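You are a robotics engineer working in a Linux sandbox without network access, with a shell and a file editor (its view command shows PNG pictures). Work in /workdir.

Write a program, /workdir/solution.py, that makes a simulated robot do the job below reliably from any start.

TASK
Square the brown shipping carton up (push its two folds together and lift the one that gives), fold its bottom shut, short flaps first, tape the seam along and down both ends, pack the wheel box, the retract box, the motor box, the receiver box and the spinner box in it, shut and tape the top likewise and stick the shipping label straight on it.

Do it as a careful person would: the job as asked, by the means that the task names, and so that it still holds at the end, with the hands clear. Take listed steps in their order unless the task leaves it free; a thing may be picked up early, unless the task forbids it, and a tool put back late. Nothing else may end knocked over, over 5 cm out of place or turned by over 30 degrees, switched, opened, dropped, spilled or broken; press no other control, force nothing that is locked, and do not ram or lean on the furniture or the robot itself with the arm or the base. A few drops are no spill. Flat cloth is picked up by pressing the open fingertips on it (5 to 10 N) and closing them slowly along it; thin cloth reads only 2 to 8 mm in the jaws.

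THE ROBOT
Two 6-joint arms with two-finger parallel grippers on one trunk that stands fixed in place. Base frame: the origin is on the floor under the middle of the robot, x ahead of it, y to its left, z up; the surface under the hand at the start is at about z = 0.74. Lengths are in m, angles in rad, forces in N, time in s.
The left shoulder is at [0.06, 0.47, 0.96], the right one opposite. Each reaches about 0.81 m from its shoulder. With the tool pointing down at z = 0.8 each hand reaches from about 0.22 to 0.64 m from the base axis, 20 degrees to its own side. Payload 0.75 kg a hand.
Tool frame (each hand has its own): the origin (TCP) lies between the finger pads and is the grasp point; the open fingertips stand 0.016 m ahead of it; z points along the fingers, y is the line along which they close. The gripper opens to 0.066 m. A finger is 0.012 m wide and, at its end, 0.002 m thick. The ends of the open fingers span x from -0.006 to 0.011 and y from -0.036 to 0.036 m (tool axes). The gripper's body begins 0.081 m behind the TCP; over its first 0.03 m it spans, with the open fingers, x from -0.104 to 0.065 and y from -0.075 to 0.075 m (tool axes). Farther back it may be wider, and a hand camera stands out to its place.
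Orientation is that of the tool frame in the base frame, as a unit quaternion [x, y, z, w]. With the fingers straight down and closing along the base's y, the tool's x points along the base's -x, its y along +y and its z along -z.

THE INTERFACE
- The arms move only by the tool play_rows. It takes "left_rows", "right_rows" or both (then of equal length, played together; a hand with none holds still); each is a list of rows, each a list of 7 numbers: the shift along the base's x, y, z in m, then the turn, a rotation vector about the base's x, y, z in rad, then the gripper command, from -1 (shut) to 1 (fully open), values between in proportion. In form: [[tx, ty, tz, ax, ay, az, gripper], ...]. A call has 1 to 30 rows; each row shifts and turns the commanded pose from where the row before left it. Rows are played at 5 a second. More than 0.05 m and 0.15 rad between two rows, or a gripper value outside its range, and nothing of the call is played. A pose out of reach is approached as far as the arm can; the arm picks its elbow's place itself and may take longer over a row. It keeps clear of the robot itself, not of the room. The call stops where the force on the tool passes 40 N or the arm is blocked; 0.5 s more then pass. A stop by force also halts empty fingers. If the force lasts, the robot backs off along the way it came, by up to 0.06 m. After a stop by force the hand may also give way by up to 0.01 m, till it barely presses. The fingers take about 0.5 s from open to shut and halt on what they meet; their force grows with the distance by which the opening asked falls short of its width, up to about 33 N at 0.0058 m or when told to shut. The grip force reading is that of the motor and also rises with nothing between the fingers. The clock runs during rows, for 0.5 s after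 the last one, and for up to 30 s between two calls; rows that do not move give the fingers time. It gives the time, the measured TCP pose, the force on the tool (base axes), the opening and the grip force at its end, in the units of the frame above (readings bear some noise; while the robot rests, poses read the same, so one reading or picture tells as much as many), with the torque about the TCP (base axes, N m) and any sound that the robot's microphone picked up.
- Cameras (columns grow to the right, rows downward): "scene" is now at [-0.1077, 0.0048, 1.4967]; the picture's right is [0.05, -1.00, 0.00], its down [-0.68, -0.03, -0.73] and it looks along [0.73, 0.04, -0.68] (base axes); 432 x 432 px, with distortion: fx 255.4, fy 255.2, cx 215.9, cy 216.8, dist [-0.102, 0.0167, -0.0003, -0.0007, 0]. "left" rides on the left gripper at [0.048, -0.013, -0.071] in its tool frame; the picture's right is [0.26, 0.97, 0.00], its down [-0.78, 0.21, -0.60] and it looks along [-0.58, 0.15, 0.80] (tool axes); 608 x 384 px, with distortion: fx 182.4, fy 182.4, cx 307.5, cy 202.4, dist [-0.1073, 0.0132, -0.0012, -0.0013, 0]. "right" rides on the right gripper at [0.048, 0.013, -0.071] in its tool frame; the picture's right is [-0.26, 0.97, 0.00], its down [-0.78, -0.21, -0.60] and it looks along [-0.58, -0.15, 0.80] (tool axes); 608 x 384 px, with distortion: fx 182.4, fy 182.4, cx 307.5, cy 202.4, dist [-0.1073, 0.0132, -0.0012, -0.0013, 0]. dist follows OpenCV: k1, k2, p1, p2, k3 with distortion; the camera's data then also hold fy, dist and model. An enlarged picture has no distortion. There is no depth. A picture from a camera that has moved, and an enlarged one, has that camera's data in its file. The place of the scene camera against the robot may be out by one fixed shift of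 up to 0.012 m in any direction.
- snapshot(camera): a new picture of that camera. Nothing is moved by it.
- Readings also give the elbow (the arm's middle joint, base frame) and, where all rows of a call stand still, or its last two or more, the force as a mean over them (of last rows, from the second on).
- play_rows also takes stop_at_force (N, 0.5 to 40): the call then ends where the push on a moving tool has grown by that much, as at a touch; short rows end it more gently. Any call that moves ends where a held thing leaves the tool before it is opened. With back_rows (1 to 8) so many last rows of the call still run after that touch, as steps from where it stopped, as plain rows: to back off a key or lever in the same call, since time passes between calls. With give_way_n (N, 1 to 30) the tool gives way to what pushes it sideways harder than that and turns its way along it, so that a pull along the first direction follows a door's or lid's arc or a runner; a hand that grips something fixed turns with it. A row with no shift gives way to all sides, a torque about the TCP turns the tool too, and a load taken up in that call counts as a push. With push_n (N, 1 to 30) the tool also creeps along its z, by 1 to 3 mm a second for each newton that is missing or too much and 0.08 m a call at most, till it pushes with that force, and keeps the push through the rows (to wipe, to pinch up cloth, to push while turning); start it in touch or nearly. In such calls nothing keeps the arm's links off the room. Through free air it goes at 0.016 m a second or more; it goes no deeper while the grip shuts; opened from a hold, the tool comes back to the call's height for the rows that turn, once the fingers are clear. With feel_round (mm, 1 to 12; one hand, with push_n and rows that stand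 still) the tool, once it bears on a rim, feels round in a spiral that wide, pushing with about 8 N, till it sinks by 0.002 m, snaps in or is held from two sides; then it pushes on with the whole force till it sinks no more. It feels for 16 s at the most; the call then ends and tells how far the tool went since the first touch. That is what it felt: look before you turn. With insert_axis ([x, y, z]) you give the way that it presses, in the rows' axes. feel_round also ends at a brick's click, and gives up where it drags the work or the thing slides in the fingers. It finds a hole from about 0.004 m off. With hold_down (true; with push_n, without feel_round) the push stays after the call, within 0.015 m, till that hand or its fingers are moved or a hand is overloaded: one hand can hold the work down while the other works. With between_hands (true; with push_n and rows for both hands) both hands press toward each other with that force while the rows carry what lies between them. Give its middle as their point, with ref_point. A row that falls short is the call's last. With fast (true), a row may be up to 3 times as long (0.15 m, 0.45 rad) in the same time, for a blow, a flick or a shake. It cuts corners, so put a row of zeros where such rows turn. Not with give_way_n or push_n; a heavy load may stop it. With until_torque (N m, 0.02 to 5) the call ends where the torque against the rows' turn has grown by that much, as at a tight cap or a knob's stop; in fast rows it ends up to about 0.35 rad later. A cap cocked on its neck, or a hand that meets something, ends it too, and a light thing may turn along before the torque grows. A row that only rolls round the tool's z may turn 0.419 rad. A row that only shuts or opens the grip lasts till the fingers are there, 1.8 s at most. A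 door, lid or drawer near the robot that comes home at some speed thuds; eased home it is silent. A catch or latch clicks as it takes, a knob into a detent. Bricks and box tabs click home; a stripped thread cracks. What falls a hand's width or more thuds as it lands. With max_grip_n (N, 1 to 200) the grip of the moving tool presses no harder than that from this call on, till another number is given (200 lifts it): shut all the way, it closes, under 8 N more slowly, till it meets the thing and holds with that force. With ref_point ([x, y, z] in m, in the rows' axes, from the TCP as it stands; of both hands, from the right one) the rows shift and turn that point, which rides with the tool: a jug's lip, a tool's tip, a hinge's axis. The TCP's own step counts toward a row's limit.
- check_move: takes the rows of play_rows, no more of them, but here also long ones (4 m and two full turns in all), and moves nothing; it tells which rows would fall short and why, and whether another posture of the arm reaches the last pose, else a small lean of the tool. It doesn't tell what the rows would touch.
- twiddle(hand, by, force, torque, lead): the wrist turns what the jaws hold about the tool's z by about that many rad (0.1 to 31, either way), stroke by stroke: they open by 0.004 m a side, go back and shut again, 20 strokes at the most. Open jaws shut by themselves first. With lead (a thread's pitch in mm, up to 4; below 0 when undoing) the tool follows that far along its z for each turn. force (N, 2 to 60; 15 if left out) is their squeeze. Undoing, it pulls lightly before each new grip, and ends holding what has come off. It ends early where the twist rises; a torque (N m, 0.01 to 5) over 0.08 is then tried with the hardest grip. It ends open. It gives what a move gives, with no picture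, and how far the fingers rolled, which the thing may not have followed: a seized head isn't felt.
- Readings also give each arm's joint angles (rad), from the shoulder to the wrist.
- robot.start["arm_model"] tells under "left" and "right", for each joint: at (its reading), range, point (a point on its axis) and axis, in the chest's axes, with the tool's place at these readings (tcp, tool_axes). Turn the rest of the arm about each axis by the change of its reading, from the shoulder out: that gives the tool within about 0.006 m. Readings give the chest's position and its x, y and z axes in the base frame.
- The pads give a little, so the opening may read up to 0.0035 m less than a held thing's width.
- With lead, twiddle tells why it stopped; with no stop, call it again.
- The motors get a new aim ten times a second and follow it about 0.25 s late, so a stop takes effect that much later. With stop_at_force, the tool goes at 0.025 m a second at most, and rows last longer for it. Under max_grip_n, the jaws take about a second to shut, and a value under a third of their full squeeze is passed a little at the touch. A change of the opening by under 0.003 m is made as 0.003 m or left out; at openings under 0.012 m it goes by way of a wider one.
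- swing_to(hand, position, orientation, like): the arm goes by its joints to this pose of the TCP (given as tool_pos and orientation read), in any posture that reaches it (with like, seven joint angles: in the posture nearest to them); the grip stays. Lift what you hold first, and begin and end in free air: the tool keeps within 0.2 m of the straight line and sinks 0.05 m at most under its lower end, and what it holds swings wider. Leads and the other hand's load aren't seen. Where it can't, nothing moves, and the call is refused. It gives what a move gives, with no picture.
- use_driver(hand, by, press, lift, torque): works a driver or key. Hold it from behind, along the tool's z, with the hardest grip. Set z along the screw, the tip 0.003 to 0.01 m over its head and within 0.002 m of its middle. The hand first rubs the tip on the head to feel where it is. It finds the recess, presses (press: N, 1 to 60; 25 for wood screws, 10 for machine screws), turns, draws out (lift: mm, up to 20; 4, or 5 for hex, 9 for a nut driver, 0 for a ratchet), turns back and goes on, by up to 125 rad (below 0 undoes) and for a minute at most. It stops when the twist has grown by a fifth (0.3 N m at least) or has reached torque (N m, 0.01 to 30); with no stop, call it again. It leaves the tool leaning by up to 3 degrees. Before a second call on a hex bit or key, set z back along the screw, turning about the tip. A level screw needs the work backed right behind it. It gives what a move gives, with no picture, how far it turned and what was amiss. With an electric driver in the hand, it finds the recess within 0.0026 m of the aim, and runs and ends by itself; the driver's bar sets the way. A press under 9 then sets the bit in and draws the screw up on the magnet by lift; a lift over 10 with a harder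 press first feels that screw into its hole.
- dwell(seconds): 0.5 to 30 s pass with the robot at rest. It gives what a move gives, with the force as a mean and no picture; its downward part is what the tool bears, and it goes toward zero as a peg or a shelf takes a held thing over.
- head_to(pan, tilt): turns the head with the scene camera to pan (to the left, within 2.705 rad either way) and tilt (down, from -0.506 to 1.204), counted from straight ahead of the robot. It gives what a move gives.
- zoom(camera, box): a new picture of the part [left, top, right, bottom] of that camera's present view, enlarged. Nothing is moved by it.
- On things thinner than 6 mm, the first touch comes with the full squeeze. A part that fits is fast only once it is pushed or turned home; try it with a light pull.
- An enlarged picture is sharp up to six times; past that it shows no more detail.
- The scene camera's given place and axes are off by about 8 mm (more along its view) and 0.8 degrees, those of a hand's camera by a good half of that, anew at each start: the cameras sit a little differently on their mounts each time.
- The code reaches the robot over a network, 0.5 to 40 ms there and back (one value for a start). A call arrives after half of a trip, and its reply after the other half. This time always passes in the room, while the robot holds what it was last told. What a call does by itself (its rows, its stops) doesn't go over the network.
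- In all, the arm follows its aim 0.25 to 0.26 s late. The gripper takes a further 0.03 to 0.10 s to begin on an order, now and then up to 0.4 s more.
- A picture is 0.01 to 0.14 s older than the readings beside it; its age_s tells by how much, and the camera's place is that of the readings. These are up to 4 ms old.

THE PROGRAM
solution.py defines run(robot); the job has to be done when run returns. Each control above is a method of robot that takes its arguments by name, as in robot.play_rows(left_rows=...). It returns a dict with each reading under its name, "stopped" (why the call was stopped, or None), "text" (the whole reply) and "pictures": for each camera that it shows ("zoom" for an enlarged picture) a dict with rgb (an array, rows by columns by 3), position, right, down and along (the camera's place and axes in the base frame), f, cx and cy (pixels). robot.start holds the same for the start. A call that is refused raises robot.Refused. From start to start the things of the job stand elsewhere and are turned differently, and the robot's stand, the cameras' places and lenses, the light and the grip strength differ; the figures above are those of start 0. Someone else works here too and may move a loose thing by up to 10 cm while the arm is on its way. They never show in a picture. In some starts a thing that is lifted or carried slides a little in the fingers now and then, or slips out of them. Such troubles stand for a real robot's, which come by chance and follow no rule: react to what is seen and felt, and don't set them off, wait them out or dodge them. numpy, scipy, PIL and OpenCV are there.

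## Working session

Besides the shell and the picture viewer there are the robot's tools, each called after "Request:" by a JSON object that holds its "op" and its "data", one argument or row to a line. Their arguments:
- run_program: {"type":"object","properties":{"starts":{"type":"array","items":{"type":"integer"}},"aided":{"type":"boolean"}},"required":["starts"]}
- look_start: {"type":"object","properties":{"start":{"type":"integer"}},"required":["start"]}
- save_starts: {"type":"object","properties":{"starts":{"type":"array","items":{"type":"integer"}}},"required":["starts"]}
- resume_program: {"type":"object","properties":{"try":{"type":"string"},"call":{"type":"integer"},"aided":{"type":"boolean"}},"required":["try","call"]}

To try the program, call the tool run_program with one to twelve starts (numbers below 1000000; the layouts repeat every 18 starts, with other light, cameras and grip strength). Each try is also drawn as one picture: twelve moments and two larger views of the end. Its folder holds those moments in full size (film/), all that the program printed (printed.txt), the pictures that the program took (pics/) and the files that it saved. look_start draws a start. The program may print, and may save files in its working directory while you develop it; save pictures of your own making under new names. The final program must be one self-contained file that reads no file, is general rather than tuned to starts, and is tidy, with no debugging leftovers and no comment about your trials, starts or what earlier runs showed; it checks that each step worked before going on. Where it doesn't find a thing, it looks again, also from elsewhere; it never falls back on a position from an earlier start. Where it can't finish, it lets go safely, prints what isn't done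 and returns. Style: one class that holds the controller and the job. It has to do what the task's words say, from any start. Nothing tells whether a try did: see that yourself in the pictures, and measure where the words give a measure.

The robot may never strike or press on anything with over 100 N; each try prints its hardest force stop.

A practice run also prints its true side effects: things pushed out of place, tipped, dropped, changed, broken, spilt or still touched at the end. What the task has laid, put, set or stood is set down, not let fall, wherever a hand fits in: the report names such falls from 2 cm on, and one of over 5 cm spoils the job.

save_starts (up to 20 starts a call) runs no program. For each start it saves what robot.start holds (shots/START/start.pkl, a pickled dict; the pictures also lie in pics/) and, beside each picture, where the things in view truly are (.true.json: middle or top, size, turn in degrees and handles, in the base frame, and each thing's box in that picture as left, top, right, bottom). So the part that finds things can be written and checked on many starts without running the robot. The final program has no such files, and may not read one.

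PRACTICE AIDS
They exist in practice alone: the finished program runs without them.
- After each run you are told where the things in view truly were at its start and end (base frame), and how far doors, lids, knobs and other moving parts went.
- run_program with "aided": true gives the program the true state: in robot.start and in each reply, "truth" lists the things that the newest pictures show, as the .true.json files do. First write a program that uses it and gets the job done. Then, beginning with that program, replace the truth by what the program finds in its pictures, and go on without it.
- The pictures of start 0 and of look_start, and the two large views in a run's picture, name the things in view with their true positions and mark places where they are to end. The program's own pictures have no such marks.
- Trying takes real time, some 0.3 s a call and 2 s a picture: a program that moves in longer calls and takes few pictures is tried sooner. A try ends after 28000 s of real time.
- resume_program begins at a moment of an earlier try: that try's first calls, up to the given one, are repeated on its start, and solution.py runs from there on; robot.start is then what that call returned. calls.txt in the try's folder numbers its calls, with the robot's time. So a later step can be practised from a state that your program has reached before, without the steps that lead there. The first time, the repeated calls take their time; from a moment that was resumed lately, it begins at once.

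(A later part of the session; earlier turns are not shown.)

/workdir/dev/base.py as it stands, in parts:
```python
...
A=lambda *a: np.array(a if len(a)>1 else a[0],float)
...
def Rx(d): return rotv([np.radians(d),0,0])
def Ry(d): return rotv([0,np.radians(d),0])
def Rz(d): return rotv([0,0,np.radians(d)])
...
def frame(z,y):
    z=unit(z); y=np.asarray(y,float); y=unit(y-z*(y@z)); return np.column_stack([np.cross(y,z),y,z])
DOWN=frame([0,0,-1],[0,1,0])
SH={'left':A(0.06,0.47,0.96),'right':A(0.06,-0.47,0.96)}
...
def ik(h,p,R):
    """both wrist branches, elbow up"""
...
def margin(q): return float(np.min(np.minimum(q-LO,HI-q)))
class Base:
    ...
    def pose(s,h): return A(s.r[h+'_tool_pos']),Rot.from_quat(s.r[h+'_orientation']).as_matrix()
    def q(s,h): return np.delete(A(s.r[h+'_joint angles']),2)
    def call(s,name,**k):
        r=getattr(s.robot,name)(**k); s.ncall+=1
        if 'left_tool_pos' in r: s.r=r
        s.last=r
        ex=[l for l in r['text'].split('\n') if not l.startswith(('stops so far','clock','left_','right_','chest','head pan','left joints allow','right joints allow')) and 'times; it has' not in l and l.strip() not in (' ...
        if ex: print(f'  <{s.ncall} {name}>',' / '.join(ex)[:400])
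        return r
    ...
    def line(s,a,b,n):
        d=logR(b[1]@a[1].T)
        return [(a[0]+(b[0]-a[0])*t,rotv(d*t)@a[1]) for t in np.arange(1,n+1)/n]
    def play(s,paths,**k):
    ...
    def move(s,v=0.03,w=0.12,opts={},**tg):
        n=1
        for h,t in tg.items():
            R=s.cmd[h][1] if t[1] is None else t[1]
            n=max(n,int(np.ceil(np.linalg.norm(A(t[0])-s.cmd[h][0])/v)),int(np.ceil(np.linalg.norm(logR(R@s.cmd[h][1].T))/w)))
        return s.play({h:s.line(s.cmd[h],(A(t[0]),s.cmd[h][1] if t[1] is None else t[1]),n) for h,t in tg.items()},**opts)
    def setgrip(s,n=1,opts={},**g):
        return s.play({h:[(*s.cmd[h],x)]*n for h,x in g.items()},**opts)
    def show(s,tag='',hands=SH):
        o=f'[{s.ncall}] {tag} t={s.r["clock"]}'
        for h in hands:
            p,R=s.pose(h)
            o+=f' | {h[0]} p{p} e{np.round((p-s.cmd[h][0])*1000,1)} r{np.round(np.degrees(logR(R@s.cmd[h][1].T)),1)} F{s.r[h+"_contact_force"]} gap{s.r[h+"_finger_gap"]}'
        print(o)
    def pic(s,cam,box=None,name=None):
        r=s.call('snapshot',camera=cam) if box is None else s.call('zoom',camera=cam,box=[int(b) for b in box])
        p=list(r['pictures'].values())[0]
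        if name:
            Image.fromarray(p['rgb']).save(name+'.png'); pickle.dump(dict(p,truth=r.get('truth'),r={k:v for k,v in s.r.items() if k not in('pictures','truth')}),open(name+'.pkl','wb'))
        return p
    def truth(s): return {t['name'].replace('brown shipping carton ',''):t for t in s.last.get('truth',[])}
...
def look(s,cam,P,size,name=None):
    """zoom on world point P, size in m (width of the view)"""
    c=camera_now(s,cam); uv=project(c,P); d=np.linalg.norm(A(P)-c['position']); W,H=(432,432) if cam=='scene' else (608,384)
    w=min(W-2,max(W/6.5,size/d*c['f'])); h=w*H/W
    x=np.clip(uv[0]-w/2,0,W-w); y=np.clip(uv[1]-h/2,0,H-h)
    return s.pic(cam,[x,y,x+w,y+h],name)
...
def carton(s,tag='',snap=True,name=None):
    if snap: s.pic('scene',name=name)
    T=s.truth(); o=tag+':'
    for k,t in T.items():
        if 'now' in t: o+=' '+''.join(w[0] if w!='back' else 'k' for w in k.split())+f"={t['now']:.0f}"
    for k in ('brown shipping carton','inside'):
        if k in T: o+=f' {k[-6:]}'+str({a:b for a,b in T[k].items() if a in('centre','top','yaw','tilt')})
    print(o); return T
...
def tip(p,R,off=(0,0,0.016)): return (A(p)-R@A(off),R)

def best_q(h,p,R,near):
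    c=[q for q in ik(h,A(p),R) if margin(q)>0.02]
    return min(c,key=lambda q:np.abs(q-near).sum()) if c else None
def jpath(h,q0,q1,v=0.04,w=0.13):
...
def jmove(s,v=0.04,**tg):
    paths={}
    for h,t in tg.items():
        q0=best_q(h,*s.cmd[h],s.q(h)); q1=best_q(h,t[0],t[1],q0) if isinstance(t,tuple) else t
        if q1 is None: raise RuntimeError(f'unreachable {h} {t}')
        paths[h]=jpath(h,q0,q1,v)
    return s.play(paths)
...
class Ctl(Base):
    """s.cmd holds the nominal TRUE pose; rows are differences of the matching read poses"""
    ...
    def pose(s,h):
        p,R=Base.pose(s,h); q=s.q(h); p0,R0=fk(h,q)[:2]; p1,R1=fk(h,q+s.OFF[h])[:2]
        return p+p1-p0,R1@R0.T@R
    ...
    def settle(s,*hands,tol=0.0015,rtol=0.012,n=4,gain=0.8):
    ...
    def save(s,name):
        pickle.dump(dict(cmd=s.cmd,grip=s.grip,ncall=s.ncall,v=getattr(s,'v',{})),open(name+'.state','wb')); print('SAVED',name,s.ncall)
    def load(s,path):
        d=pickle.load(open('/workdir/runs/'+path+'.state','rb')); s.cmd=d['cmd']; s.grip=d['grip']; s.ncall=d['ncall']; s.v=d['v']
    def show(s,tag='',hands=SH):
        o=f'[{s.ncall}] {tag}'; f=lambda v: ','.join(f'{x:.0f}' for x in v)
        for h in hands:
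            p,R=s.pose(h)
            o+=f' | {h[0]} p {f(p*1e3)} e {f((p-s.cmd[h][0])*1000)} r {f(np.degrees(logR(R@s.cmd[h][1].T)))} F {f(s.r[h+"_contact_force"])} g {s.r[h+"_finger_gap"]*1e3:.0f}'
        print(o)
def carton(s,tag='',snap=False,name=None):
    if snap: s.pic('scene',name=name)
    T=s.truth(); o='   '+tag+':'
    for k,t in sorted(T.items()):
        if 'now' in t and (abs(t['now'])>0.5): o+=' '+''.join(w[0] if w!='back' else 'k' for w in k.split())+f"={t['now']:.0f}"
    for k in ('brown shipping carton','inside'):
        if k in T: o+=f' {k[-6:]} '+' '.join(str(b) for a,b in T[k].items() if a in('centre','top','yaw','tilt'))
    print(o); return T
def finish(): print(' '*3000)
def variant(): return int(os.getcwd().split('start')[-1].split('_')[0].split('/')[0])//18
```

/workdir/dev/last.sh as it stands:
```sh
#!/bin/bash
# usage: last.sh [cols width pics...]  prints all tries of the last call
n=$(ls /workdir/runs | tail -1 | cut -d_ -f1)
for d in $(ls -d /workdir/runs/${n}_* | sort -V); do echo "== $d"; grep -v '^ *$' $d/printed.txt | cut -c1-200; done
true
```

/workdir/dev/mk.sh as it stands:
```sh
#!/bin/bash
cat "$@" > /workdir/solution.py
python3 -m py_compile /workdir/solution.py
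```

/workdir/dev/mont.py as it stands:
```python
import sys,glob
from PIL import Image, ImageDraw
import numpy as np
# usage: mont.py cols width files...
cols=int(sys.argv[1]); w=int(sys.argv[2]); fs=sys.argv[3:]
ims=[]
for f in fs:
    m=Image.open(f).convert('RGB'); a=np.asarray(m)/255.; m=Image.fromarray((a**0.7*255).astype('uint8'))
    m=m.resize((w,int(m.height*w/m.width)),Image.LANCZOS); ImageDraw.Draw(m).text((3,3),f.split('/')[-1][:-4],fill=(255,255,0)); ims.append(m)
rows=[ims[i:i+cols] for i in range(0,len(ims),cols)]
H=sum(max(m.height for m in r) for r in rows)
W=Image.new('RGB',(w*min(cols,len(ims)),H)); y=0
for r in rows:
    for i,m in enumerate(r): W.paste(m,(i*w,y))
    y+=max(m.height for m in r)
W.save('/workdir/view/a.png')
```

```bash
cd /workdir; dev/last.sh; cd runs; python3 ../dev/mont.py 4 350 013_start5/a[12].png 013_start23/a[12].png
```

```text
== /workdir/runs/013_start5
[7] low 0.742 0.744 | l p 438,238,757 e 1,0,-0 r 0,0,0 F -5,2,2 g 0 | r p 438,-195,760 e 0,-1,-0 r 0,0,-0 F -4,-4,2 g 0
[9] d0.015 0 | l p 435,230,757 e 4,11,-2 r 0,0,1 F -4,8,4 g 0 | r p 438,-189,760 e 8,-14,-1 r -1,0,-1 F -7,-10,5 g 0
   : kw=178 lw=2 inside [0.391, 0.105, 0.829] -90.0
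[10] d0.02 0.04 | l p 435,228,757 e 6,14,-2 r 0,0,1 F -3,7,2 g 0 | r p 434,-190,786 e 6,-20,-16 r -2,2,-1 F 1,-5,-5 g 0
   : kw=178 lw=2 inside [0.39, 0.108, 0.836] -91.0
[11] d0.04 0.04 | l p 435,228,756 e 16,34,-5 r 1,1,3 F -7,19,9 g 0 | r p 439,-190,793 e 20,-40,-11 r -3,1,-2 F -4,-19,1 g 0
   : kw=178 lw=2 inside [0.392, 0.109, 0.838] -90.0
[12] d0.055 0.04 | l p 436,226,756 e 23,47,-7 r 1,1,4 F -7,25,11 g 0 | r p 445,-187,799 e 32,-52,-7 r -3,1,-3 F -5,-25,4 g 0
   : kw=165 lw=15 inside [0.394, 0.1, 0.828] -89.0
[13] ph20 | l p 436,226,756 e 21,41,-8 r 1,1,4 F -3,20,2 g 0 | r p 446,-181,817 e 31,-50,-18 r -4,1,-3 F 1,-17,0 g 0
   : kw=158 lw=22 inside [0.395, 0.1, 0.828] -89.0
[14] ph30 | l p 436,213,757 e 17,34,-7 r 1,0,3 F -7,18,2 g 0 | r p 445,-178,849 e 25,-36,-12 r -3,1,-3 F 2,-11,2 g 0
   : kw=146 lw=34 inside [0.395, 0.085, 0.829] -89.0
[15] ph40 | l p 437,199,756 e 13,25,-6 r 1,0,2 F -6,13,2 g 0 | r p 442,-173,874 e 18,-23,-11 r -2,1,-2 F 2,-8,0 g 0
   : kw=135 lw=45 inside [0.394, 0.071, 0.828] -90.0
[16] ph50 | l p 435,181,757 e 9,18,-5 r 1,0,1 F -7,10,1 g 0 | r p 440,-167,894 e 14,-18,-11 r -2,1,-1 F 1,-6,0 g 0
   : kw=125 lw=55 inside [0.393, 0.053, 0.829] -90.0
[17] ph60 | l p 434,165,757 e 6,11,-4 r 1,0,1 F -7,8,0 g 0 | r p 439,-155,911 e 10,-10,-10 r -1,0,-1 F -0,-4,-2 g 0
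   : kw=113 lw=67 inside [0.392, 0.036, 0.83] -90.0
[21] rel | l p 436,175,755 e 1,1,-7 r 0,1,0 F 5,-2,-3 g 0 | r p 444,-254,922 e 5,1,-9 r -1,1,-0 F 8,4,-0 g 0
   : kw=167 lw=13 rw=13 carton [0.438, 0.048, 0.742] -89.0 0 inside [0.394, 0.047, 0.828] -89.0
   : kw=167 lw=13 rw=13 carton [0.438, 0.048, 0.742] -89.0 0 inside [0.394, 0.047, 0.828] -89.0
SAVED popped 23
== /workdir/runs/013_start23
[9] low 0.742 0.744 | l p 438,237,756 e 0,-1,-1 r -0,-0,-0 F -1,0,2 g 0 | r p 438,-194,759 e 1,-0,-1 r 0,-0,-0 F 2,2,0 g 0
[11] d0.015 0 | l p 436,231,756 e 5,12,-3 r 0,0,1 F -3,6,2 g 0 | r p 437,-189,761 e 6,-14,-1 r -1,0,-1 F -7,-10,1 g 0
   : kw=178 lw=2 inside [0.391, 0.105, 0.829] -90.0
[12] d0.02 0.04 | l p 434,229,756 e 6,15,-3 r 0,0,1 F -3,8,1 g 0 | r p 433,-190,786 e 4,-20,-16 r -2,2,-1 F 2,-5,-6 g 0
   : kw=178 lw=2 inside [0.39, 0.109, 0.836] -90.0
[13] d0.04 0.04 | l p 435,228,755 e 15,34,-7 r 1,0,3 F -3,17,4 g 0 | r p 437,-189,792 e 18,-39,-12 r -3,1,-3 F -3,-17,-2 g 0
   : kw=178 lw=2 inside [0.391, 0.109, 0.838] -90.0
[14] d0.055 0.04 | l p 435,227,755 e 22,48,-9 r 2,0,4 F -1,24,6 g 0 | r p 442,-187,799 e 29,-52,-6 r -3,0,-4 F -3,-24,5 g 0
   : kw=164 lw=16 inside [0.393, 0.1, 0.828] -89.0
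[15] ph20 | l p 435,226,755 e 20,41,-10 r 2,0,4 F 2,17,-0 g 0 | r p 443,-180,821 e 28,-49,-14 r -3,1,-4 F 0,-17,-0 g 0
   : kw=157 lw=23 inside [0.394, 0.099, 0.828] -89.0
[16] ph30 | l p 436,212,759 e 17,33,-5 r 1,-0,3 F -6,17,1 g 0 | r p 441,-177,852 e 21,-35,-9 r -3,0,-3 F 1,-12,2 g 0
   : kw=144 lw=36 inside [0.393, 0.084, 0.83] -89.0
[17] ph40 | l p 435,198,759 e 11,24,-4 r 1,-0,2 F -6,14,2 g 0 | r p 438,-173,875 e 14,-22,-10 r -2,0,-2 F 1,-7,1 g 0
   : kw=134 lw=46 inside [0.392, 0.068, 0.831] -89.0
[18] ph50 | l p 433,181,758 e 7,17,-4 r 1,-0,1 F -6,11,1 g 0 | r p 436,-165,895 e 9,-15,-9 r -1,1,-1 F 2,-5,-0 g 0
   : kw=122 lw=58 inside [0.39, 0.051, 0.83] -89.0
[19] ph60 | l p 431,163,758 e 3,9,-3 r 1,-0,1 F -6,6,1 g 0 | r p 434,-154,911 e 6,-9,-10 r -1,0,-1 F 1,-4,-1 g 0
   : kw=111 lw=69 inside [0.389, 0.032, 0.831] -89.0
[20] ph75 | l p 436,142,761 e 6,6,1 r 0,-0,1 F 2,2,1 g 0 | r p 438,-140,936 e 9,-11,-2 r -1,-0,-1 F -6,-10,-1 g 0
   : kw=101 lw=79 inside [0.393, 0.014, 0.838] -90.0
[21] ph90 | l p 440,125,758 e 10,8,0 r 0,-1,2 F 1,4,2 g 0 | r p 441,-121,942 e 10,-12,-2 r -1,-0,-1 F -7,-11,-1 g 0
   : kw=83 lw=97 inside [0.396, -0.023, 0.841] -90.0
[22] ph105 | l p 434,116,758 e 4,-3,1 r 0,-1,1 F 2,-1,4 g 0 | r p 432,-64,936 e 1,1,-2 r -0,-0,0 F -8,-10,-3 g 0
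   : kw=131 lw=49 inside [0.397, -0.031, 0.828] -90.0
[26] rel | l p 434,125,756 e -0,-1,-7 r 0,0,1 F 4,-3,-3 g 0 | r p 434,-163,946 e 3,1,-10 r -1,0,-0 F 9,8,0 g 0
   : kw=141 lw=39 carton [0.441, -0.031, 0.742] -90.0 0 inside [0.397, -0.031, 0.828] -90.0
   : kw=141 lw=39 carton [0.441, -0.031, 0.742] -90.0 0 inside [0.397, -0.031, 0.828] -90.0
SAVED popped 28
```

View /workdir/view/a.png

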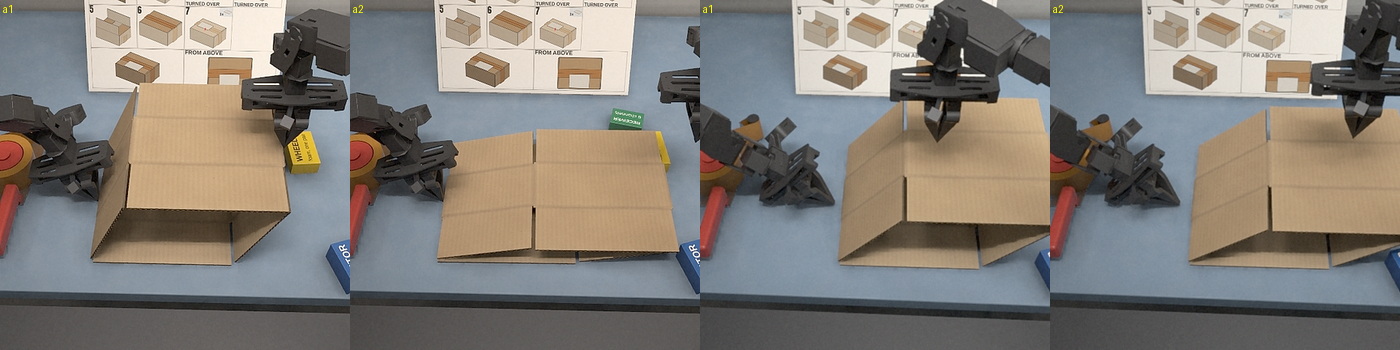

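```bash
cd /workdir; cat > dev/lay.py <<'E'
import json,numpy as np,cv2
S=420; im=np.full((3*330,6*300+0,3),255,np.uint8)
for n in range(18):
    T={t['name']:t for t in json.load(open(f'shots/{n}/pics/000_scene.true.json'))['things']}
    for c in ('left','right'):
        try: T.update({t['name']:t for t in json.load(open(f'shots/{n}/pics/000_{c}.true.json'))['things']})
        except Exception as e: pass
    ox,oy=(n%6)*300,(n//6)*330; k=260
    P=lambda p:(int(ox+(0.6-p[1])*k),int(oy+20+(0.95-p[0])*k))
    def rect(c,a,b,yaw,col):
        u=np.array([np.cos(np.radians(yaw)),np.sin(np.radians(yaw))]); v=np.array([-u[1],u[0]]); c=np.array(c[:2])
        cv2.polylines(im,[np.array([P(c+i*u*a/2+j*v*b/2) for i,j in((1,1),(1,-1),(-1,-1),(-1,1))])],True,col,1)
    for x in np.arange(0.2,0.85,0.1): cv2.line(im,P((x,0.58)),P((x,-0.53)),(235,235,235),1)
    for y in np.arange(-0.5,0.55,0.1): cv2.line(im,P((0.2,y)),P((0.8,y)),(235,235,235) if abs(y)>0.01 else (180,180,180),1)
    ins=T.get('brown shipping carton inside'); o=f'{n}'
    yaw=ins['yaw']; u=np.array([np.cos(np.radians(yaw)),np.sin(np.radians(yaw))]); v=np.array([-u[1],u[0]])
    c=np.array(ins['top'][:2])+v*0.045+u*0.085; rect(c,0.41,0.271,yaw,(30,100,160))
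    o+=f' c {c.round(3)} yaw {yaw+90:.0f} A {(c-u*0.205).round(3)} C {(c+u*0.205).round(3)}'
    for name,t in T.items():
        if 'carton' in name: continue
        rect(t['centre'],t['size'][0],t['size'][1],t['yaw'],(0,0,200) if 'gun' in name else (0,120,0))
        if 'gun' in name or 'shipping label' in name: o+=f' | {name[-3:]} {t["centre"][:2]} {t["yaw"]}'
    cv2.putText(im,str(n),(ox+5,oy+30),0,0.6,(0,0,0)); print(o)
cv2.imwrite('view/a.png',im)
E
python3 dev/lay.py
```

```text
0 c [0.464 0.046] yaw 31 A [0.359 0.222] C [ 0.57  -0.129] | bel [0.515, 0.472] -88.0 | gun [0.454, 0.33] 0.0
1 c [ 0.345 -0.029] yaw 9 A [0.313 0.174] C [ 0.377 -0.231] | bel [0.458, 0.476] -93.0 | gun [0.467, 0.309] 3.0
2 c [ 0.479 -0.031] yaw -7 A [0.504 0.173] C [ 0.454 -0.234] | bel [0.592, 0.473] -93.0 | gun [0.482, 0.319] 2.0
3 c [0.467 0.009] yaw -13 A [0.513 0.209] C [ 0.421 -0.191] | bel [0.563, 0.472] -92.0 | gun [0.53, 0.314] 2.0
4 c [ 0.466 -0.006] yaw -1 A [0.469 0.199] C [ 0.462 -0.211] | bel [0.48, 0.471] -86.0 | gun [0.446, 0.317] 5.0
5 c [0.435 0.02 ] yaw 0 A [0.435 0.225] C [ 0.435 -0.185] | bel [0.52, 0.465] -90.0 | gun [0.454, 0.33] 0.0
6 c [0.423 0.026] yaw 6 A [0.401 0.23 ] C [ 0.444 -0.178] | bel [0.43, 0.477] -94.0 | gun [0.433, 0.332] 0.0
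7 c [0.443 0.027] yaw -9 A [0.475 0.229] C [ 0.411 -0.175] | bel [0.536, 0.469] -88.0 | gun [0.425, 0.32] 0.0
8 c [ 0.42  -0.013] yaw -9 A [0.452 0.189] C [ 0.388 -0.215] | bel [0.503, 0.481] -91.0
9 c [0.462 0.026] yaw 4 A [0.448 0.231] C [ 0.476 -0.178] | bel [0.439, 0.478] -97.0 | gun [0.478, 0.315] 0.0
10 c [0.416 0.02 ] yaw 20 A [0.346 0.212] C [ 0.486 -0.173] | bel [0.492, 0.468] -87.0 | gun [0.43, 0.32] -1.0
11 c [0.409 0.01 ] yaw 19 A [0.342 0.204] C [ 0.476 -0.184] | bel [0.564, 0.481] -92.0
12 c [0.335 0.02 ] yaw 0 A [0.335 0.225] C [ 0.335 -0.185] | bel [0.42, 0.465] -90.0
13 c [ 0.398 -0.02 ] yaw 9 A [0.366 0.183] C [ 0.43  -0.222] | bel [0.603, 0.473] -88.0 | gun [0.479, 0.321] 1.0
14 c [0.394 0.061] yaw -10 A [0.429 0.263] C [ 0.358 -0.14 ] | bel [0.461, 0.518] -89.0 | gun [0.449, 0.364] 2.0
15 c [0.435 0.02 ] yaw 0 A [0.435 0.225] C [ 0.435 -0.185] | bel [0.52, 0.465] -90.0 | gun [0.453, 0.331] 0.0
16 c [ 0.425 -0.014] yaw 14 A [0.376 0.185] C [ 0.475 -0.212] | bel [0.419, 0.468] -91.0 | gun [0.395, 0.316] 5.0
17 c [ 0.466 -0.007] yaw 4 A [0.452 0.198] C [ 0.48  -0.211] | bel [0.52, 0.465] -90.0 | gun [0.454, 0.33] 0.0
```

View /workdir/view/a.png

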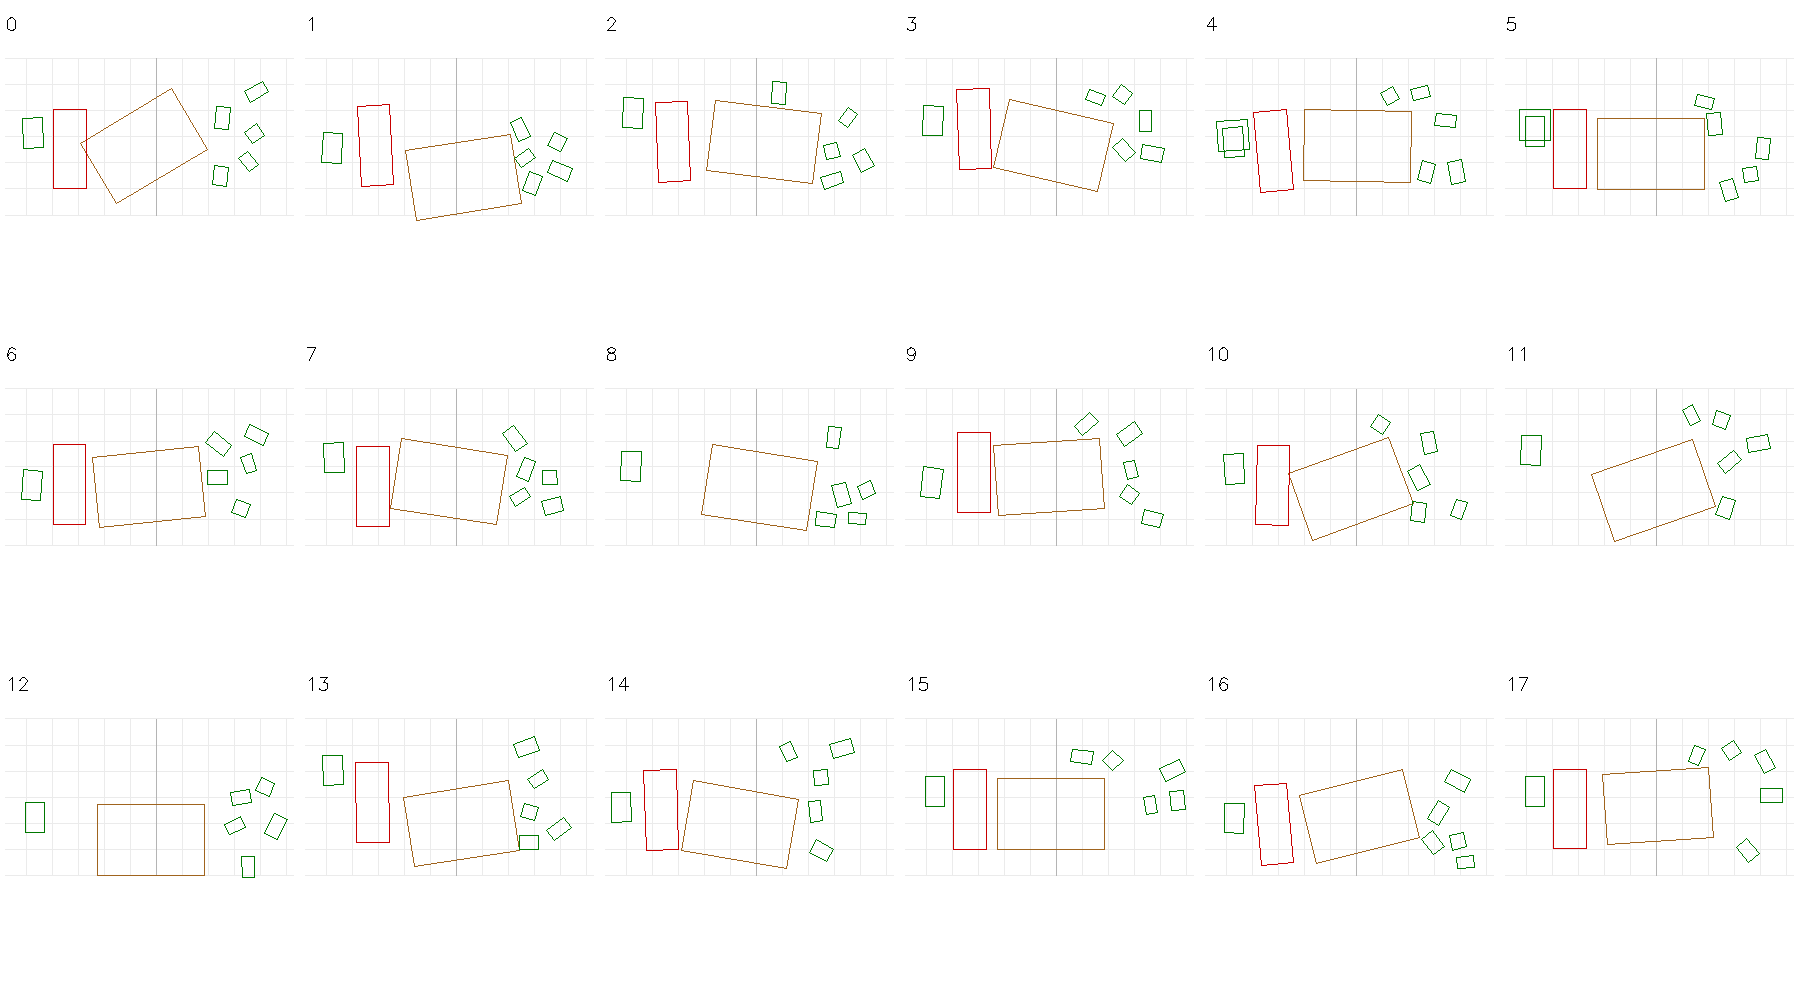

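```bash
cd /workdir/dev; cat >> base.py <<'E'
def hv(deg): return A(np.cos(np.radians(deg)),np.sin(np.radians(deg)),0)
Z=A(0,0,1)
def pan(s,tag='',snap=True):
    if snap: s.pic('scene')
    T=s.truth(); o='   '+tag+':'
    for k,t in sorted(T.items()):
        if 'now' in t: o+=' '+''.join(w[0] if w!='back' else 'k' for w in k.split())+f"={t['now']:.0f}"+('('+','.join(f'{x*1e3:.0f}' for x in t['centre'])+')' if 'wall' in k else '')
    k='brown shipping carton'
    if k in T: o+=' fw('+','.join(f'{x*1e3:.0f}' for x in T[k]['centre'])+f") yaw {T[k]['yaw']} tilt {T[k]['tilt']}"
    print(o); return T
E
cat > e8.py <<'E'
def run(robot):
    s=Ctl(robot); V=variant()
    x=0.435; yl=0.225; yr=-0.185
    RL=lambda t:Rx(-t)@DOWN; RR=lambda t:Rx(t)@DOWN
    L=lambda y,z,t=22,dx=0:tip((x+dx,y+0.003,z),RL(t),(0.0025,0,0.016)); R=lambda y,z,t=0,dx=0:tip((x+dx,y-0.005,z),RR(t),(0.0025,0,0.016))
    s.grip['right']=s.grip['left']=-1
    jmove(s,left=L(0.24,0.86),right=R(-0.2,0.86))
    zl,zr=0.742,0.744
    s.move(left=L(yl+0.012,0.76),right=R(yr-0.012,0.765))
    s.move(v=0.008,left=L(yl+0.012,zl),right=R(yr-0.012,zr)); s.move(left=L(yl+0.004,zl),right=R(yr-0.004,zr)); s.settle(*SH,tol=0.0007,n=5)
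    s.pic('scene')
    for d,up in ((0.015,0),(0.02,0.04),(0.055,0.04)):
        s.move(v=0.01,left=L(yl-d,zl+0.12*d,dx=-0.45*d),right=R(yr+d,zr+0.1*d+up,dx=-0.45*d))
    for ph in (20,30,40,50,60,70,80,90,70,50,35):
        d=np.interp(ph,[12,25,40,60,90],[0.055,0.045,0.03,0.02,0.016]) if not 'back' in dir() else np.interp(ph,[35,90],[-0.005,0.016]); 
        if ph==90: back=1
        if not 'back' in dir() or ph==90: sh=np.interp(ph,[20,70],[0,0.07]); t=np.interp(ph,[45,85],[22,48])
        a=np.radians(ph); k=np.interp(ph,[60,90],[0.012,0.002])
        s.move(v=0.01,left=L(yl-d-sh,zl+0.12*d+0.002,t,dx=-0.45*d+0.3*sh),right=R(yl-sh-0.24-0.17*np.cos(a)+d,zr+0.1*d+k+0.17*np.sin(a),dx=-0.45*d+0.3*sh)); 
        if ph>=70 or ph==35: s.show(f'ph{ph}'); T=carton(s)
    p=s.pose('right')[0]; q=s.pose('left')[0]
    s.move(v=0.02,left=(q+A(0,0.02,0.02),None),right=(p+A(0,-0.04,0.0),None)); s.move(left=(q+A(0,0.08,0.2),None),right=(p+A(0,-0.06,0.1),None))
    T=pan(s,'open'); s.save('open')
    # stand it up
    f=A(T['back bottom flap']['centre']); edge=f+A(-0.0425,0.06,0)
    R0=frame(Ry(28)@A(1,0,0),Z*[1,-1][V]); R0=Rz(15)@R0
    s.grip['right']=0.4
    print(ik('right',edge,R0))
    jmove(s,right=tip(edge+A(-0.03,-0.01,0.1),R0)); s.move(right=tip(edge+A(-0.02,0,0.005),R0)); s.settle('right'); s.show('pre')
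    s.move(v=0.015,right=tip(edge+A(0.03,0,0),R0)); s.setgrip(3,right=-1); s.show('grip'); pan(s); look(s,'scene',A(x,0.0,0.85),0.6,'a1')
    R1=Ry(62)@Rz(-15)@R0; R1=Rx(20)@R1
    s.move(v=0.02,right=tip(edge+A(0.0,0,0.12),Ry(10)@R0)); s.show('up'); pan(s)
    s.move(v=0.02,right=tip(A(0.43,edge[1],1.01),R1)); s.show('hang'); pan(s); look(s,'scene',A(x,0.0,0.85),0.6,'a2')
    finish()
E
./mk.sh base.py e8.py
```

```text
(no output)
```

Request:
{"op": "run_program", "data": {
  "starts": [5],
  "aided": true
}}

```text
start 5: the program ran to its end; ended at 41 s after 37 calls; force stops 0; side effects: spares carton back bottom is still touched; picture: runs/014_start5/film.png
truly, at the start (base frame, m): wheel box middle [0.549, -0.226, 0.755], turned 5.0 degrees; brown shipping carton inside top [0.39, 0.105, 0.828], turned -90.0 degrees; retract box middle [0.455, -0.412, 0.756], turned -5.0 degrees; motor box middle [0.296, -0.28, 0.76], turned 18.0 degrees; receiver box middle [0.636, -0.187, 0.752], turned 76.0 degrees; spinner box middle [0.356, -0.363, 0.761], turned -173.0 degrees; shipping label middle [0.52, 0.465, 0.815], turned -90.0 degrees; brown shipping carton left wall middle [0.435, 0.14, 0.749], turned to 2.0 degrees (shut 90.0, open 0.0); brown shipping carton left bottom flap middle [0.345, 0.14, 0.749], turned to 0.0 degrees (shut 90.0, open 0.0); brown shipping carton front bottom flap middle [0.341, 0.105, 0.742], turned to 0.0 degrees (shut 90.0, open 0.0); brown shipping carton left top flap middle [0.525, 0.14, 0.749], turned to 0.0 degrees (shut 90.0, open 0.0); red tape gun middle [0.454, 0.33, 0.769], turned 0.0 degrees; brown shipping carton back bottom flap middle [0.341, -0.065, 0.752], turned to 0.0 degrees (shut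 90.0, open 0.0); brown shipping carton back wall middle [0.435, -0.065, 0.752], turned to 178.0 degrees (shut 90.0, open 0.0); brown shipping carton back top flap middle [0.529, -0.065, 0.752], turned to 0.0 degrees (shut 90.0, open 0.0); label feeder middle [0.546, 0.465, 0.777], turned -90.0 degrees
truly, at the end (base frame, m): brown shipping carton middle [0.386, 0.047, 0.862], turned -87.0 degrees; wheel box middle [0.549, -0.226, 0.755], turned 5.0 degrees; brown shipping carton inside top [0.441, 0.048, 0.942], turned -87.0 degrees; retract box middle [0.455, -0.412, 0.756], turned -5.0 degrees; motor box middle [0.296, -0.28, 0.76], turned 18.0 degrees; receiver box middle [0.636, -0.187, 0.752], turned 76.0 degrees; spinner box middle [0.356, -0.363, 0.761], turned -173.0 degrees; shipping label middle [0.52, 0.465, 0.815], turned -90.0 degrees; brown shipping carton back bottom flap middle [0.42, -0.108, 0.979], turned to -6.4 degrees (shut 90.0, open 0.0); brown shipping carton right bottom flap middle [0.384, -0.153, 0.954], turned to -0.0 degrees (shut 90.0, open 0.0); brown shipping carton front bottom flap middle [0.342, 0.043, 0.944], turned to 0.0 degrees (shut 90.0, open 0.0); brown shipping carton back wall middle [0.46, -0.105, 0.895], turned to 155.0 degrees (shut 90.0, open 0.0); brown shipping carton left bottom flap middle [0.376, 0.088, 0.961], turned to 0.0 degrees (shut 90.0, open 0.0); brown shipping carton right wall middle [0.427, -0.15, 0.875], turned to 25.0 degrees (shut 90.0, open 0.0); brown shipping carton left wall middle [0.419, 0.092, 0.882], turned to 25.0 degrees (shut 90.0, open 0.0); red tape gun middle [0.449, 0.342, 0.769], turned -9.0 degrees
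truly, parts that move: brown shipping carton left wall turns from 90 (shut) to 0 (open) degrees: 2 at the start, 2 to 96.9 on the way, 25 at the end; brown shipping carton left bottom flap turns from 90 (shut) to 0 (open) degrees: 0 at the start, 0 to 0 on the way, 0 at the end; brown shipping carton front bottom flap turns from 90 (shut) to 0 (open) degrees: 0 at the start, 0 to 0 on the way, 0 at the end; brown shipping carton left top flap turns from 90 (shut) to 0 (open) degrees: 0 at the start, -2.6 to 0 on the way, -1.4 at the end; brown shipping carton back bottom flap turns from 90 (shut) to 0 (open) degrees: 0 at the start, -10.9 to 0 on the way, -6.4 at the end; brown shipping carton back wall turns from 90 (shut) to 0 (open) degrees: 178 at the start, 83.1 to 178 on the way, 155 at the end; brown shipping carton back top flap turns from 90 (shut) to 0 (open) degrees: 0 at the start, 0 to 0 on the way, 0 at the end; brown shipping carton right bottom flap turns from 90 (shut) to 0 (open) degrees: -0 at the start, -0 to -0 on the way, -0 at the end
```

```bash
cd /workdir; dev/last.sh; cd runs/014*; python3 ../../dev/mont.py 3 450 a[12].png film/$(ls film | tail -1)
```

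```text
== /workdir/runs/014_start5
[17] ph70 | l p 451,153,755 e 0,4,-4 r 1,0,0 F -6,5,2 g 0 | r p 457,-135,927 e 7,-5,-3 r -0,0,-0 F -8,-9,-2 g 0
   : kw=102 lw=78 inside [0.409, 0.022, 0.832] -89.0
[18] ph80 | l p 456,153,757 e 5,1,-1 r 0,-1,0 F 1,2,1 g 0 | r p 458,-107,932 e 7,-5,-3 r -0,0,0 F -9,-10,-2 g 0
   : kw=91 lw=89 inside [0.412, 0.021, 0.834] -90.0
[19] ph90 | l p 458,157,756 e 7,3,-0 r 0,-0,1 F 1,0,1 g 0 | r p 461,-81,931 e 10,-7,-3 r -1,0,-0 F -9,-12,-1 g 0
   : kw=83 lw=97 inside [0.415, 0.024, 0.834] -91.0
[20] ph70 | l p 458,159,756 e 3,-2,-0 r 0,-0,0 F -2,-0,2 g 0 | r p 460,-141,915 e 5,-1,-14 r -1,1,-0 F 10,9,0 g 0
   : kw=103 lw=77 inside [0.414, 0.024, 0.83] -90.0
[22] ph35 | l p 459,169,755 e -1,-6,1 r -0,0,-0 F -5,0,3 g 0 | r p 463,-233,859 e 2,1,-10 r -1,1,0 F 8,5,-2 g 0
   : kw=150 lw=30 inside [0.415, 0.03, 0.828] -90.0
   open: kbf=0 ktf=0 kw=150(460,-117,830) lbf=0 ltf=0 lw=30(460,77,788) rbf=-0 fw(460,30,742) yaw -90.0 tilt 0
SAVED open 25
[array([ 1.323 ,  0.59  ,  1.9794, -1.7099,  0.8919, -2.2234]), array([ 1.323 ,  0.59  ,  1.9794,  1.4317, -0.8919,  0.9182])]
  <27 play_rows> right hand out of reach, approached as far as the arm can: row 4 (row 4: the arm would meet the robot's body; short by 0.012 m and 0.0 rad)
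STOP None
[27] pre | l p 462,245,945 e 2,-4,-10 r -0,1,0 F 2,-2,-4 g 0 | r p 292,-65,854 e 0,0,0 r 0,0,0 F -2,-5,3 g 46
[29] grip | l p 462,245,945 e 3,-4,-9 r -0,1,0 F 2,-0,-3 g 0 | r p 342,-60,837 e 2,0,-1 r 1,0,-1 F -2,-4,4 g 4
   : kbf=-11 ktf=0 kw=171(461,-115,802) fbf=0 lbf=0 ltf=-3 lw=9(454,88,782) rbf=-0
[33] up | l p 462,245,946 e 3,-4,-9 r -0,1,-0 F 3,-1,-3 g 0 | r p 313,-58,948 e 1,3,-12 r -0,0,-0 F 1,1,-5 g 3
   : kbf=-5 kw=160(420,-114,882) fbf=0 lbf=0 ltf=-2 lw=20(391,83,843) rbf=-0 fw(377,39,817) yaw -86.0 tilt 32
  <35 play_rows> right hand out of reach, approached as far as the arm can: row 6 (row 6: joint 4 at its end (1 is at the shoulder); short by 0.008 m and 0.052 rad)
STOP None
[35] hang | l p 462,245,946 e 3,-4,-9 r -0,1,0 F 3,0,-3 g 0 | r p 404,-52,1008 e 0,0,0 r 0,0,0 F -5,-6,-2 g 3
   : kbf=-6 kw=155(460,-105,895) fbf=0 lbf=0 lw=25(419,92,882) rbf=-0 rw=25(427,-150,875) fw(386,47,862) yaw -87.0 tilt 62
```

View /workdir/view/a.png

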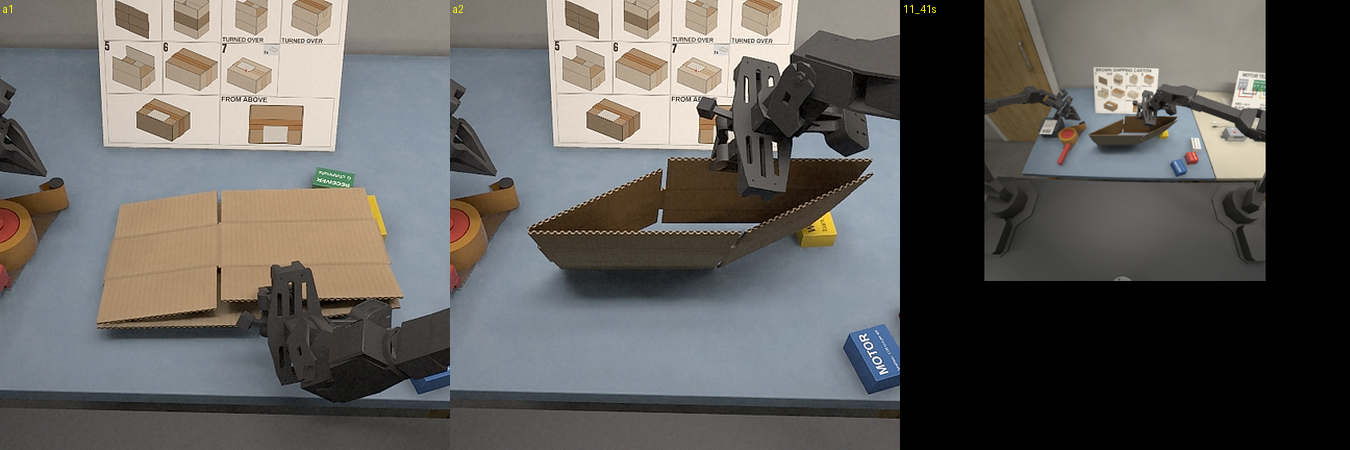

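```bash
cd /workdir/dev; cat ../runs/014_start5/calls.txt | sed -n 17,22p | cut -c1-150; cat > e9.py <<'E'
def run(robot):
    s=Ctl(robot); s.grip['right']=s.grip['left']=-1
    pan(s,'0'); s.show()
    for k in range(3):
        s.call('dwell',seconds=10); pan(s,'dw',False); s.show()
    p,R=s.cmd['right']
    for ph in (80,70,60,50,40,30):
        a=np.radians(ph); b=np.radians(95)
        s.move(v=0.015,right=(p+0.17*A(0,np.cos(b)-np.cos(a),np.sin(a)-np.sin(b))+A(0,-0.01,0),R)); pan(s,f'{ph}',False)
    s.move(right=(s.cmd['right'][0]+A(0,-0.05,0.05),R)); pan(s)
    s.call('dwell',seconds=10); pan(s,'dw',False)
    finish()
E
./mk.sh base.py e9.py
```

```text
17 17.6 s play_rows
18 18.7 s play_rows
19 19.9 s play_rows
20 21.8 s play_rows
21 23.8 s play_rows
22 25.3 s play_rows
```

Request:
{"op": "resume_program", "data": {
  "try": "014_start5",
  "call": 19,
  "aided": true
}}

```text
start 5: the program ran to its end; ended at 69 s after 13 calls; force stops 0; side effects: spares carton left is still touched; picture: runs/015_start5/film.png
truly, at the start (base frame, m): wheel box middle [0.549, -0.226, 0.755], turned 5.0 degrees; brown shipping carton inside top [0.39, 0.105, 0.828], turned -90.0 degrees; retract box middle [0.455, -0.412, 0.756], turned -5.0 degrees; motor box middle [0.296, -0.28, 0.76], turned 18.0 degrees; receiver box middle [0.636, -0.187, 0.752], turned 76.0 degrees; spinner box middle [0.356, -0.363, 0.761], turned -173.0 degrees; shipping label middle [0.52, 0.465, 0.815], turned -90.0 degrees; brown shipping carton left wall middle [0.435, 0.14, 0.749], turned to 2.0 degrees (shut 90.0, open 0.0); brown shipping carton left bottom flap middle [0.345, 0.14, 0.749], turned to 0.0 degrees (shut 90.0, open 0.0); brown shipping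 carton front bottom flap middle [0.341, 0.105, 0.742], turned to 0.0 degrees (shut 90.0, open 0.0); brown shipping carton left top flap middle [0.525, 0.14, 0.749], turned to 0.0 degrees (shut 90.0, open 0.0); red tape gun middle [0.454, 0.33, 0.769], turned 0.0 degrees; brown shipping carton back bottom flap middle [0.341, -0.065, 0.752], turned to 0.0 degrees (shut 90.0, open 0.0); brown shipping carton back wall middle [0.435, -0.065, 0.752], turned to 178.0 degrees (shut 90.0, open 0.0); brown shipping carton back top flap middle [0.529, -0.065, 0.752], turned to 0.0 degrees (shut 90.0, open 0.0); label feeder middle [0.546, 0.465, 0.777], turned -90.0 degrees
truly, at the end (base frame, m): brown shipping carton middle [0.455, 0.022, 0.742], turned -90.0 degrees; wheel box middle [0.549, -0.226, 0.755], turned 5.0 degrees; brown shipping carton inside top [0.411, 0.022, 0.828], turned -90.0 degrees; retract box middle [0.455, -0.412, 0.756], turned -5.0 degrees; motor box middle [0.296, -0.28, 0.76], turned 18.0 degrees; receiver box middle [0.636, -0.187, 0.752], turned 76.0 degrees; spinner box middle [0.356, -0.363, 0.761], turned -173.0 degrees; shipping label middle [0.52, 0.465, 0.815], turned -90.0 degrees; brown shipping carton left wall middle [0.455, 0.076, 0.797], turned to 37.9 degrees (shut 90.0, open 0.0); brown shipping carton left bottom flap middle [0.365, 0.076, 0.797], turned to 0.0 degrees (shut 90.0, open 0.0); brown shipping carton left top flap middle [0.545, 0.076, 0.797], turned to 0.0 degrees (shut 90.0, open 0.0); brown shipping carton right wall middle [0.455, -0.166, 0.795], turned to 37.9 degrees (shut 90.0, open 0.0); brown shipping carton front bottom flap middle [0.361, 0.022, 0.742], turned to 0.0 degrees (shut 90.0, open 0.0);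 red tape gun middle [0.454, 0.33, 0.769], turned 0.0 degrees; brown shipping carton right top flap middle [0.545, -0.166, 0.794], turned to -0.0 degrees (shut 90.0, open 0.0); brown shipping carton right bottom flap middle [0.365, -0.166, 0.794], turned to -0.0 degrees (shut 90.0, open 0.0)
truly, parts that move: brown shipping carton left wall turns from 90 (shut) to 0 (open) degrees: 2 at the start, 2 to 96.9 on the way, 37.9 at the end; brown shipping carton left bottom flap turns from 90 (shut) to 0 (open) degrees: 0 at the start, 0 to 0 on the way, 0 at the end; brown shipping carton front bottom flap turns from 90 (shut) to 0 (open) degrees: 0 at the start, 0 to 0 on the way, 0 at the end; brown shipping carton left top flap turns from 90 (shut) to 0 (open) degrees: 0 at the start, 0 to 0 on the way, 0 at the end; brown shipping carton back bottom flap turns from 90 (shut) to 0 (open) degrees: 0 at the start, 0 to 0 on the way, 0 at the end; brown shipping carton back wall turns from 90 (shut) to 0 (open) degrees: 178 at the start, 83.1 to 178 on the way, 142.1 at the end; brown shipping carton back top flap turns from 90 (shut) to 0 (open) degrees: 0 at the start, 0 to 0 on the way, 0 at the end; brown shipping carton right bottom flap turns from 90 (shut) to 0 (open) degrees: -0 at the start, -0 to -0 on the way, -0 at the end
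```

```bash
cd /workdir; dev/last.sh
```

```text
== /workdir/runs/015_start5
   0: kbf=0 ktf=0 kw=83(461,44,919) fbf=0 lbf=0 ltf=0 lw=97(460,155,833) rbf=-0 fw(458,23,747) yaw -91.0 tilt 1
[1]  | l p 458,157,756 e 0,0,0 r 0,0,0 F 1,1,1 g 0 | r p 461,-80,930 e 0,0,0 r 0,0,0 F -9,-12,-2 g 0
   dw: kbf=0 ktf=0 kw=83(461,44,918) fbf=0 lbf=0 ltf=0 lw=97(460,156,832) rbf=-0 fw(456,24,746) yaw -91.0 tilt 1
[2]  | l p 457,158,755 e -1,0,-2 r -0,0,0 F -1,2,1 g 0 | r p 461,-80,930 e 0,0,-1 r -0,-0,0 F -3,-5,0 g 0
   dw: kbf=0 ktf=0 kw=83(461,44,918) fbf=0 lbf=0 ltf=0 lw=97(460,156,831) rbf=-0 fw(456,24,745) yaw -91.0 tilt 1
[3]  | l p 456,158,754 e -2,1,-2 r -0,0,0 F -0,2,0 g 0 | r p 461,-80,929 e 0,1,-1 r -0,-0,0 F -2,-4,0 g 0
   dw: kbf=0 ktf=0 kw=83(461,45,917) fbf=0 lbf=0 ltf=0 lw=97(460,156,830) rbf=-0 fw(456,24,745) yaw -91.0 tilt 1
[4]  | l p 456,158,753 e -2,1,-3 r -0,1,0 F -1,2,1 g 0 | r p 461,-79,928 e -0,1,-2 r -0,-0,0 F -1,-4,1 g 0
   80: kbf=0 ktf=0 kw=98(457,-2,914) fbf=0 lbf=0 ltf=0 lw=82(456,132,830) rbf=-0 fw(457,22,743) yaw -90.0 tilt 0
   70: kbf=0 ktf=0 kw=108(456,-31,907) fbf=0 lbf=0 ltf=0 lw=72(456,117,826) rbf=-0 fw(456,22,742) yaw -90.0 tilt 0
   60: kbf=0 ktf=0 kw=118(456,-59,895) fbf=0 lbf=0 ltf=0 lw=62(456,103,820) rbf=-0 fw(456,22,742) yaw -90.0 tilt 0
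   50: kbf=0 ktf=0 kw=129(455,-84,878) fbf=0 lbf=0 ltf=0 lw=51(455,91,811) rbf=-0 fw(455,22,742) yaw -90.0 tilt 0
   40: kbf=0 ktf=0 kw=138(455,-104,859) fbf=0 lbf=0 ltf=0 lw=42(455,80,802) rbf=-0 fw(455,22,742) yaw -90.0 tilt 0
   30: kbf=0 ktf=0 kw=142(455,-112,850) fbf=0 lbf=0 ltf=0 lw=38(455,77,798) rbf=-0 fw(455,22,742) yaw -90.0 tilt 0
   : ktf=0 kw=142(455,-112,850) fbf=0 lbf=0 ltf=0 lw=38(455,76,798) rbf=-0 fw(455,22,742) yaw -90.0 tilt 0
   dw: ktf=0 kw=142(455,-112,850) fbf=0 lbf=0 ltf=0 lw=38(455,76,797) rbf=-0 fw(455,22,742) yaw -90.0 tilt 0
```

```bash
cd /workdir/dev; python3 - <<'E'
s=open('base.py').read()
s=s.replace("""def best_q(h,p,R,near):
    c=[q for q in ik(h,A(p),R) if margin(q)>0.02]""","""def best_q(h,p,R,near):
    c=[q for q in ik(h,A(p),R) if margin(q)>0.02]
    if UP[0]: c=[q for q in c if q[4]>0] or c""").replace("def best_q","UP=[True]\ndef best_q",1)
open('base.py','w').write(s)
E
cat > e10.py <<'E'
def run(robot):
    s=Ctl(robot); s.load('014_start5/open'); T=pan(s)
    f=A(T['back bottom flap']['centre']); edge=f+A(-0.0425,0.05,0)
    R0=frame(Ry(35)@A(1,0,0),-Z)
    s.grip['right']=0.4
    Rh=frame(-Z,A(-1,0,0))
    print(ik('right',edge,R0)[0],ik('right',A(0.43,-0.03,1.0),Rh)[0])
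    jmove(s,right=tip(edge+A(-0.03,-0.01,0.1),R0)); s.move(right=tip(edge+A(-0.015,0,0.008),R0)); s.settle('right'); s.show('pre')
    s.move(v=0.015,right=tip(edge+A(0.025,0,-0.005),R0)); s.play({'right':[(s.cmd['right'][0]+Z*0.008*k,R0,-1) for k in range(1,5)]}); s.show('grip'); pan(s)
    s.move(v=0.02,right=tip(edge+A(0.0,0,0.13),Ry(10)@R0))
    s.move(v=0.02,right=tip(A(0.43,-0.01,1.01),Ry(-4)@Rh)); s.show('hang'); pan(s)
    s.move(v=0.01,right=tip(A(0.43,-0.01,0.98),Ry(0)@Rh)); s.show('down'); pan(s)
    s.setgrip(3,right=0.3); s.move(right=tip(A(0.43,-0.01,1.05),Rh)); jmove(s,right=(A(0.35,-0.25,1.08),DOWN),left=(A(0.35,0.27,1.08),DOWN))
    T=pan(s,'stands'); look(s,'scene',A(0.4,0.0,0.87),0.6,'a1'); s.save('stands')
    l=A(T['left bottom flap']['centre']); r=A(T['right bottom flap']['centre']); c=(l+r)/2; c[2]=0
    ae=T['brown shipping carton']['yaw']; ph0=T['left wall']['now']; a=0.06
    def hands(c,ae,ph,z):
        e,u=hv(ae),hv(ae+ph); n=hv(ae+ph+90); d=0.12*e+(0.085-a)*u-0.002*n; R=Rz(ae+ph)@DOWN
        return dict(left=tip(c-d+Z*z,R),right=tip(c+d+Z*z,R))
    s.grip['left']=s.grip['right']=0.0
    jmove(s,**hands(c,ae,ph0,1.04)); s.settle(*SH); s.move(v=0.015,**hands(c,ae,ph0,0.975)); s.setgrip(3,left=-1,right=-1); s.show('grip2'); pan(s)
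    c1=A(0.39,0.03,0)
    for ph in (60,90,120,140,150,160,120,90):
        s.move(v=0.02,w=0.1,**hands(c1,-90,ph,0.98)); s.show(f'ph{ph}'); pan(s,snap=False)
        if ph==160: look(s,'scene',A(0.4,0.0,0.87),0.6,'a2')
    s.setgrip(3,left=0.5,right=0.5); pan(s,'rel'); s.move(**hands(c1,-90,90,1.06)); jmove(s,right=(A(0.35,-0.25,1.08),DOWN),left=(A(0.35,0.27,1.08),DOWN))
    T=pan(s,'free'); look(s,'scene',A(0.4,0.0,0.87),0.6,'a3'); s.save('square')
    finish()
E
./mk.sh base.py e10.py
```

```text
(no output)
```

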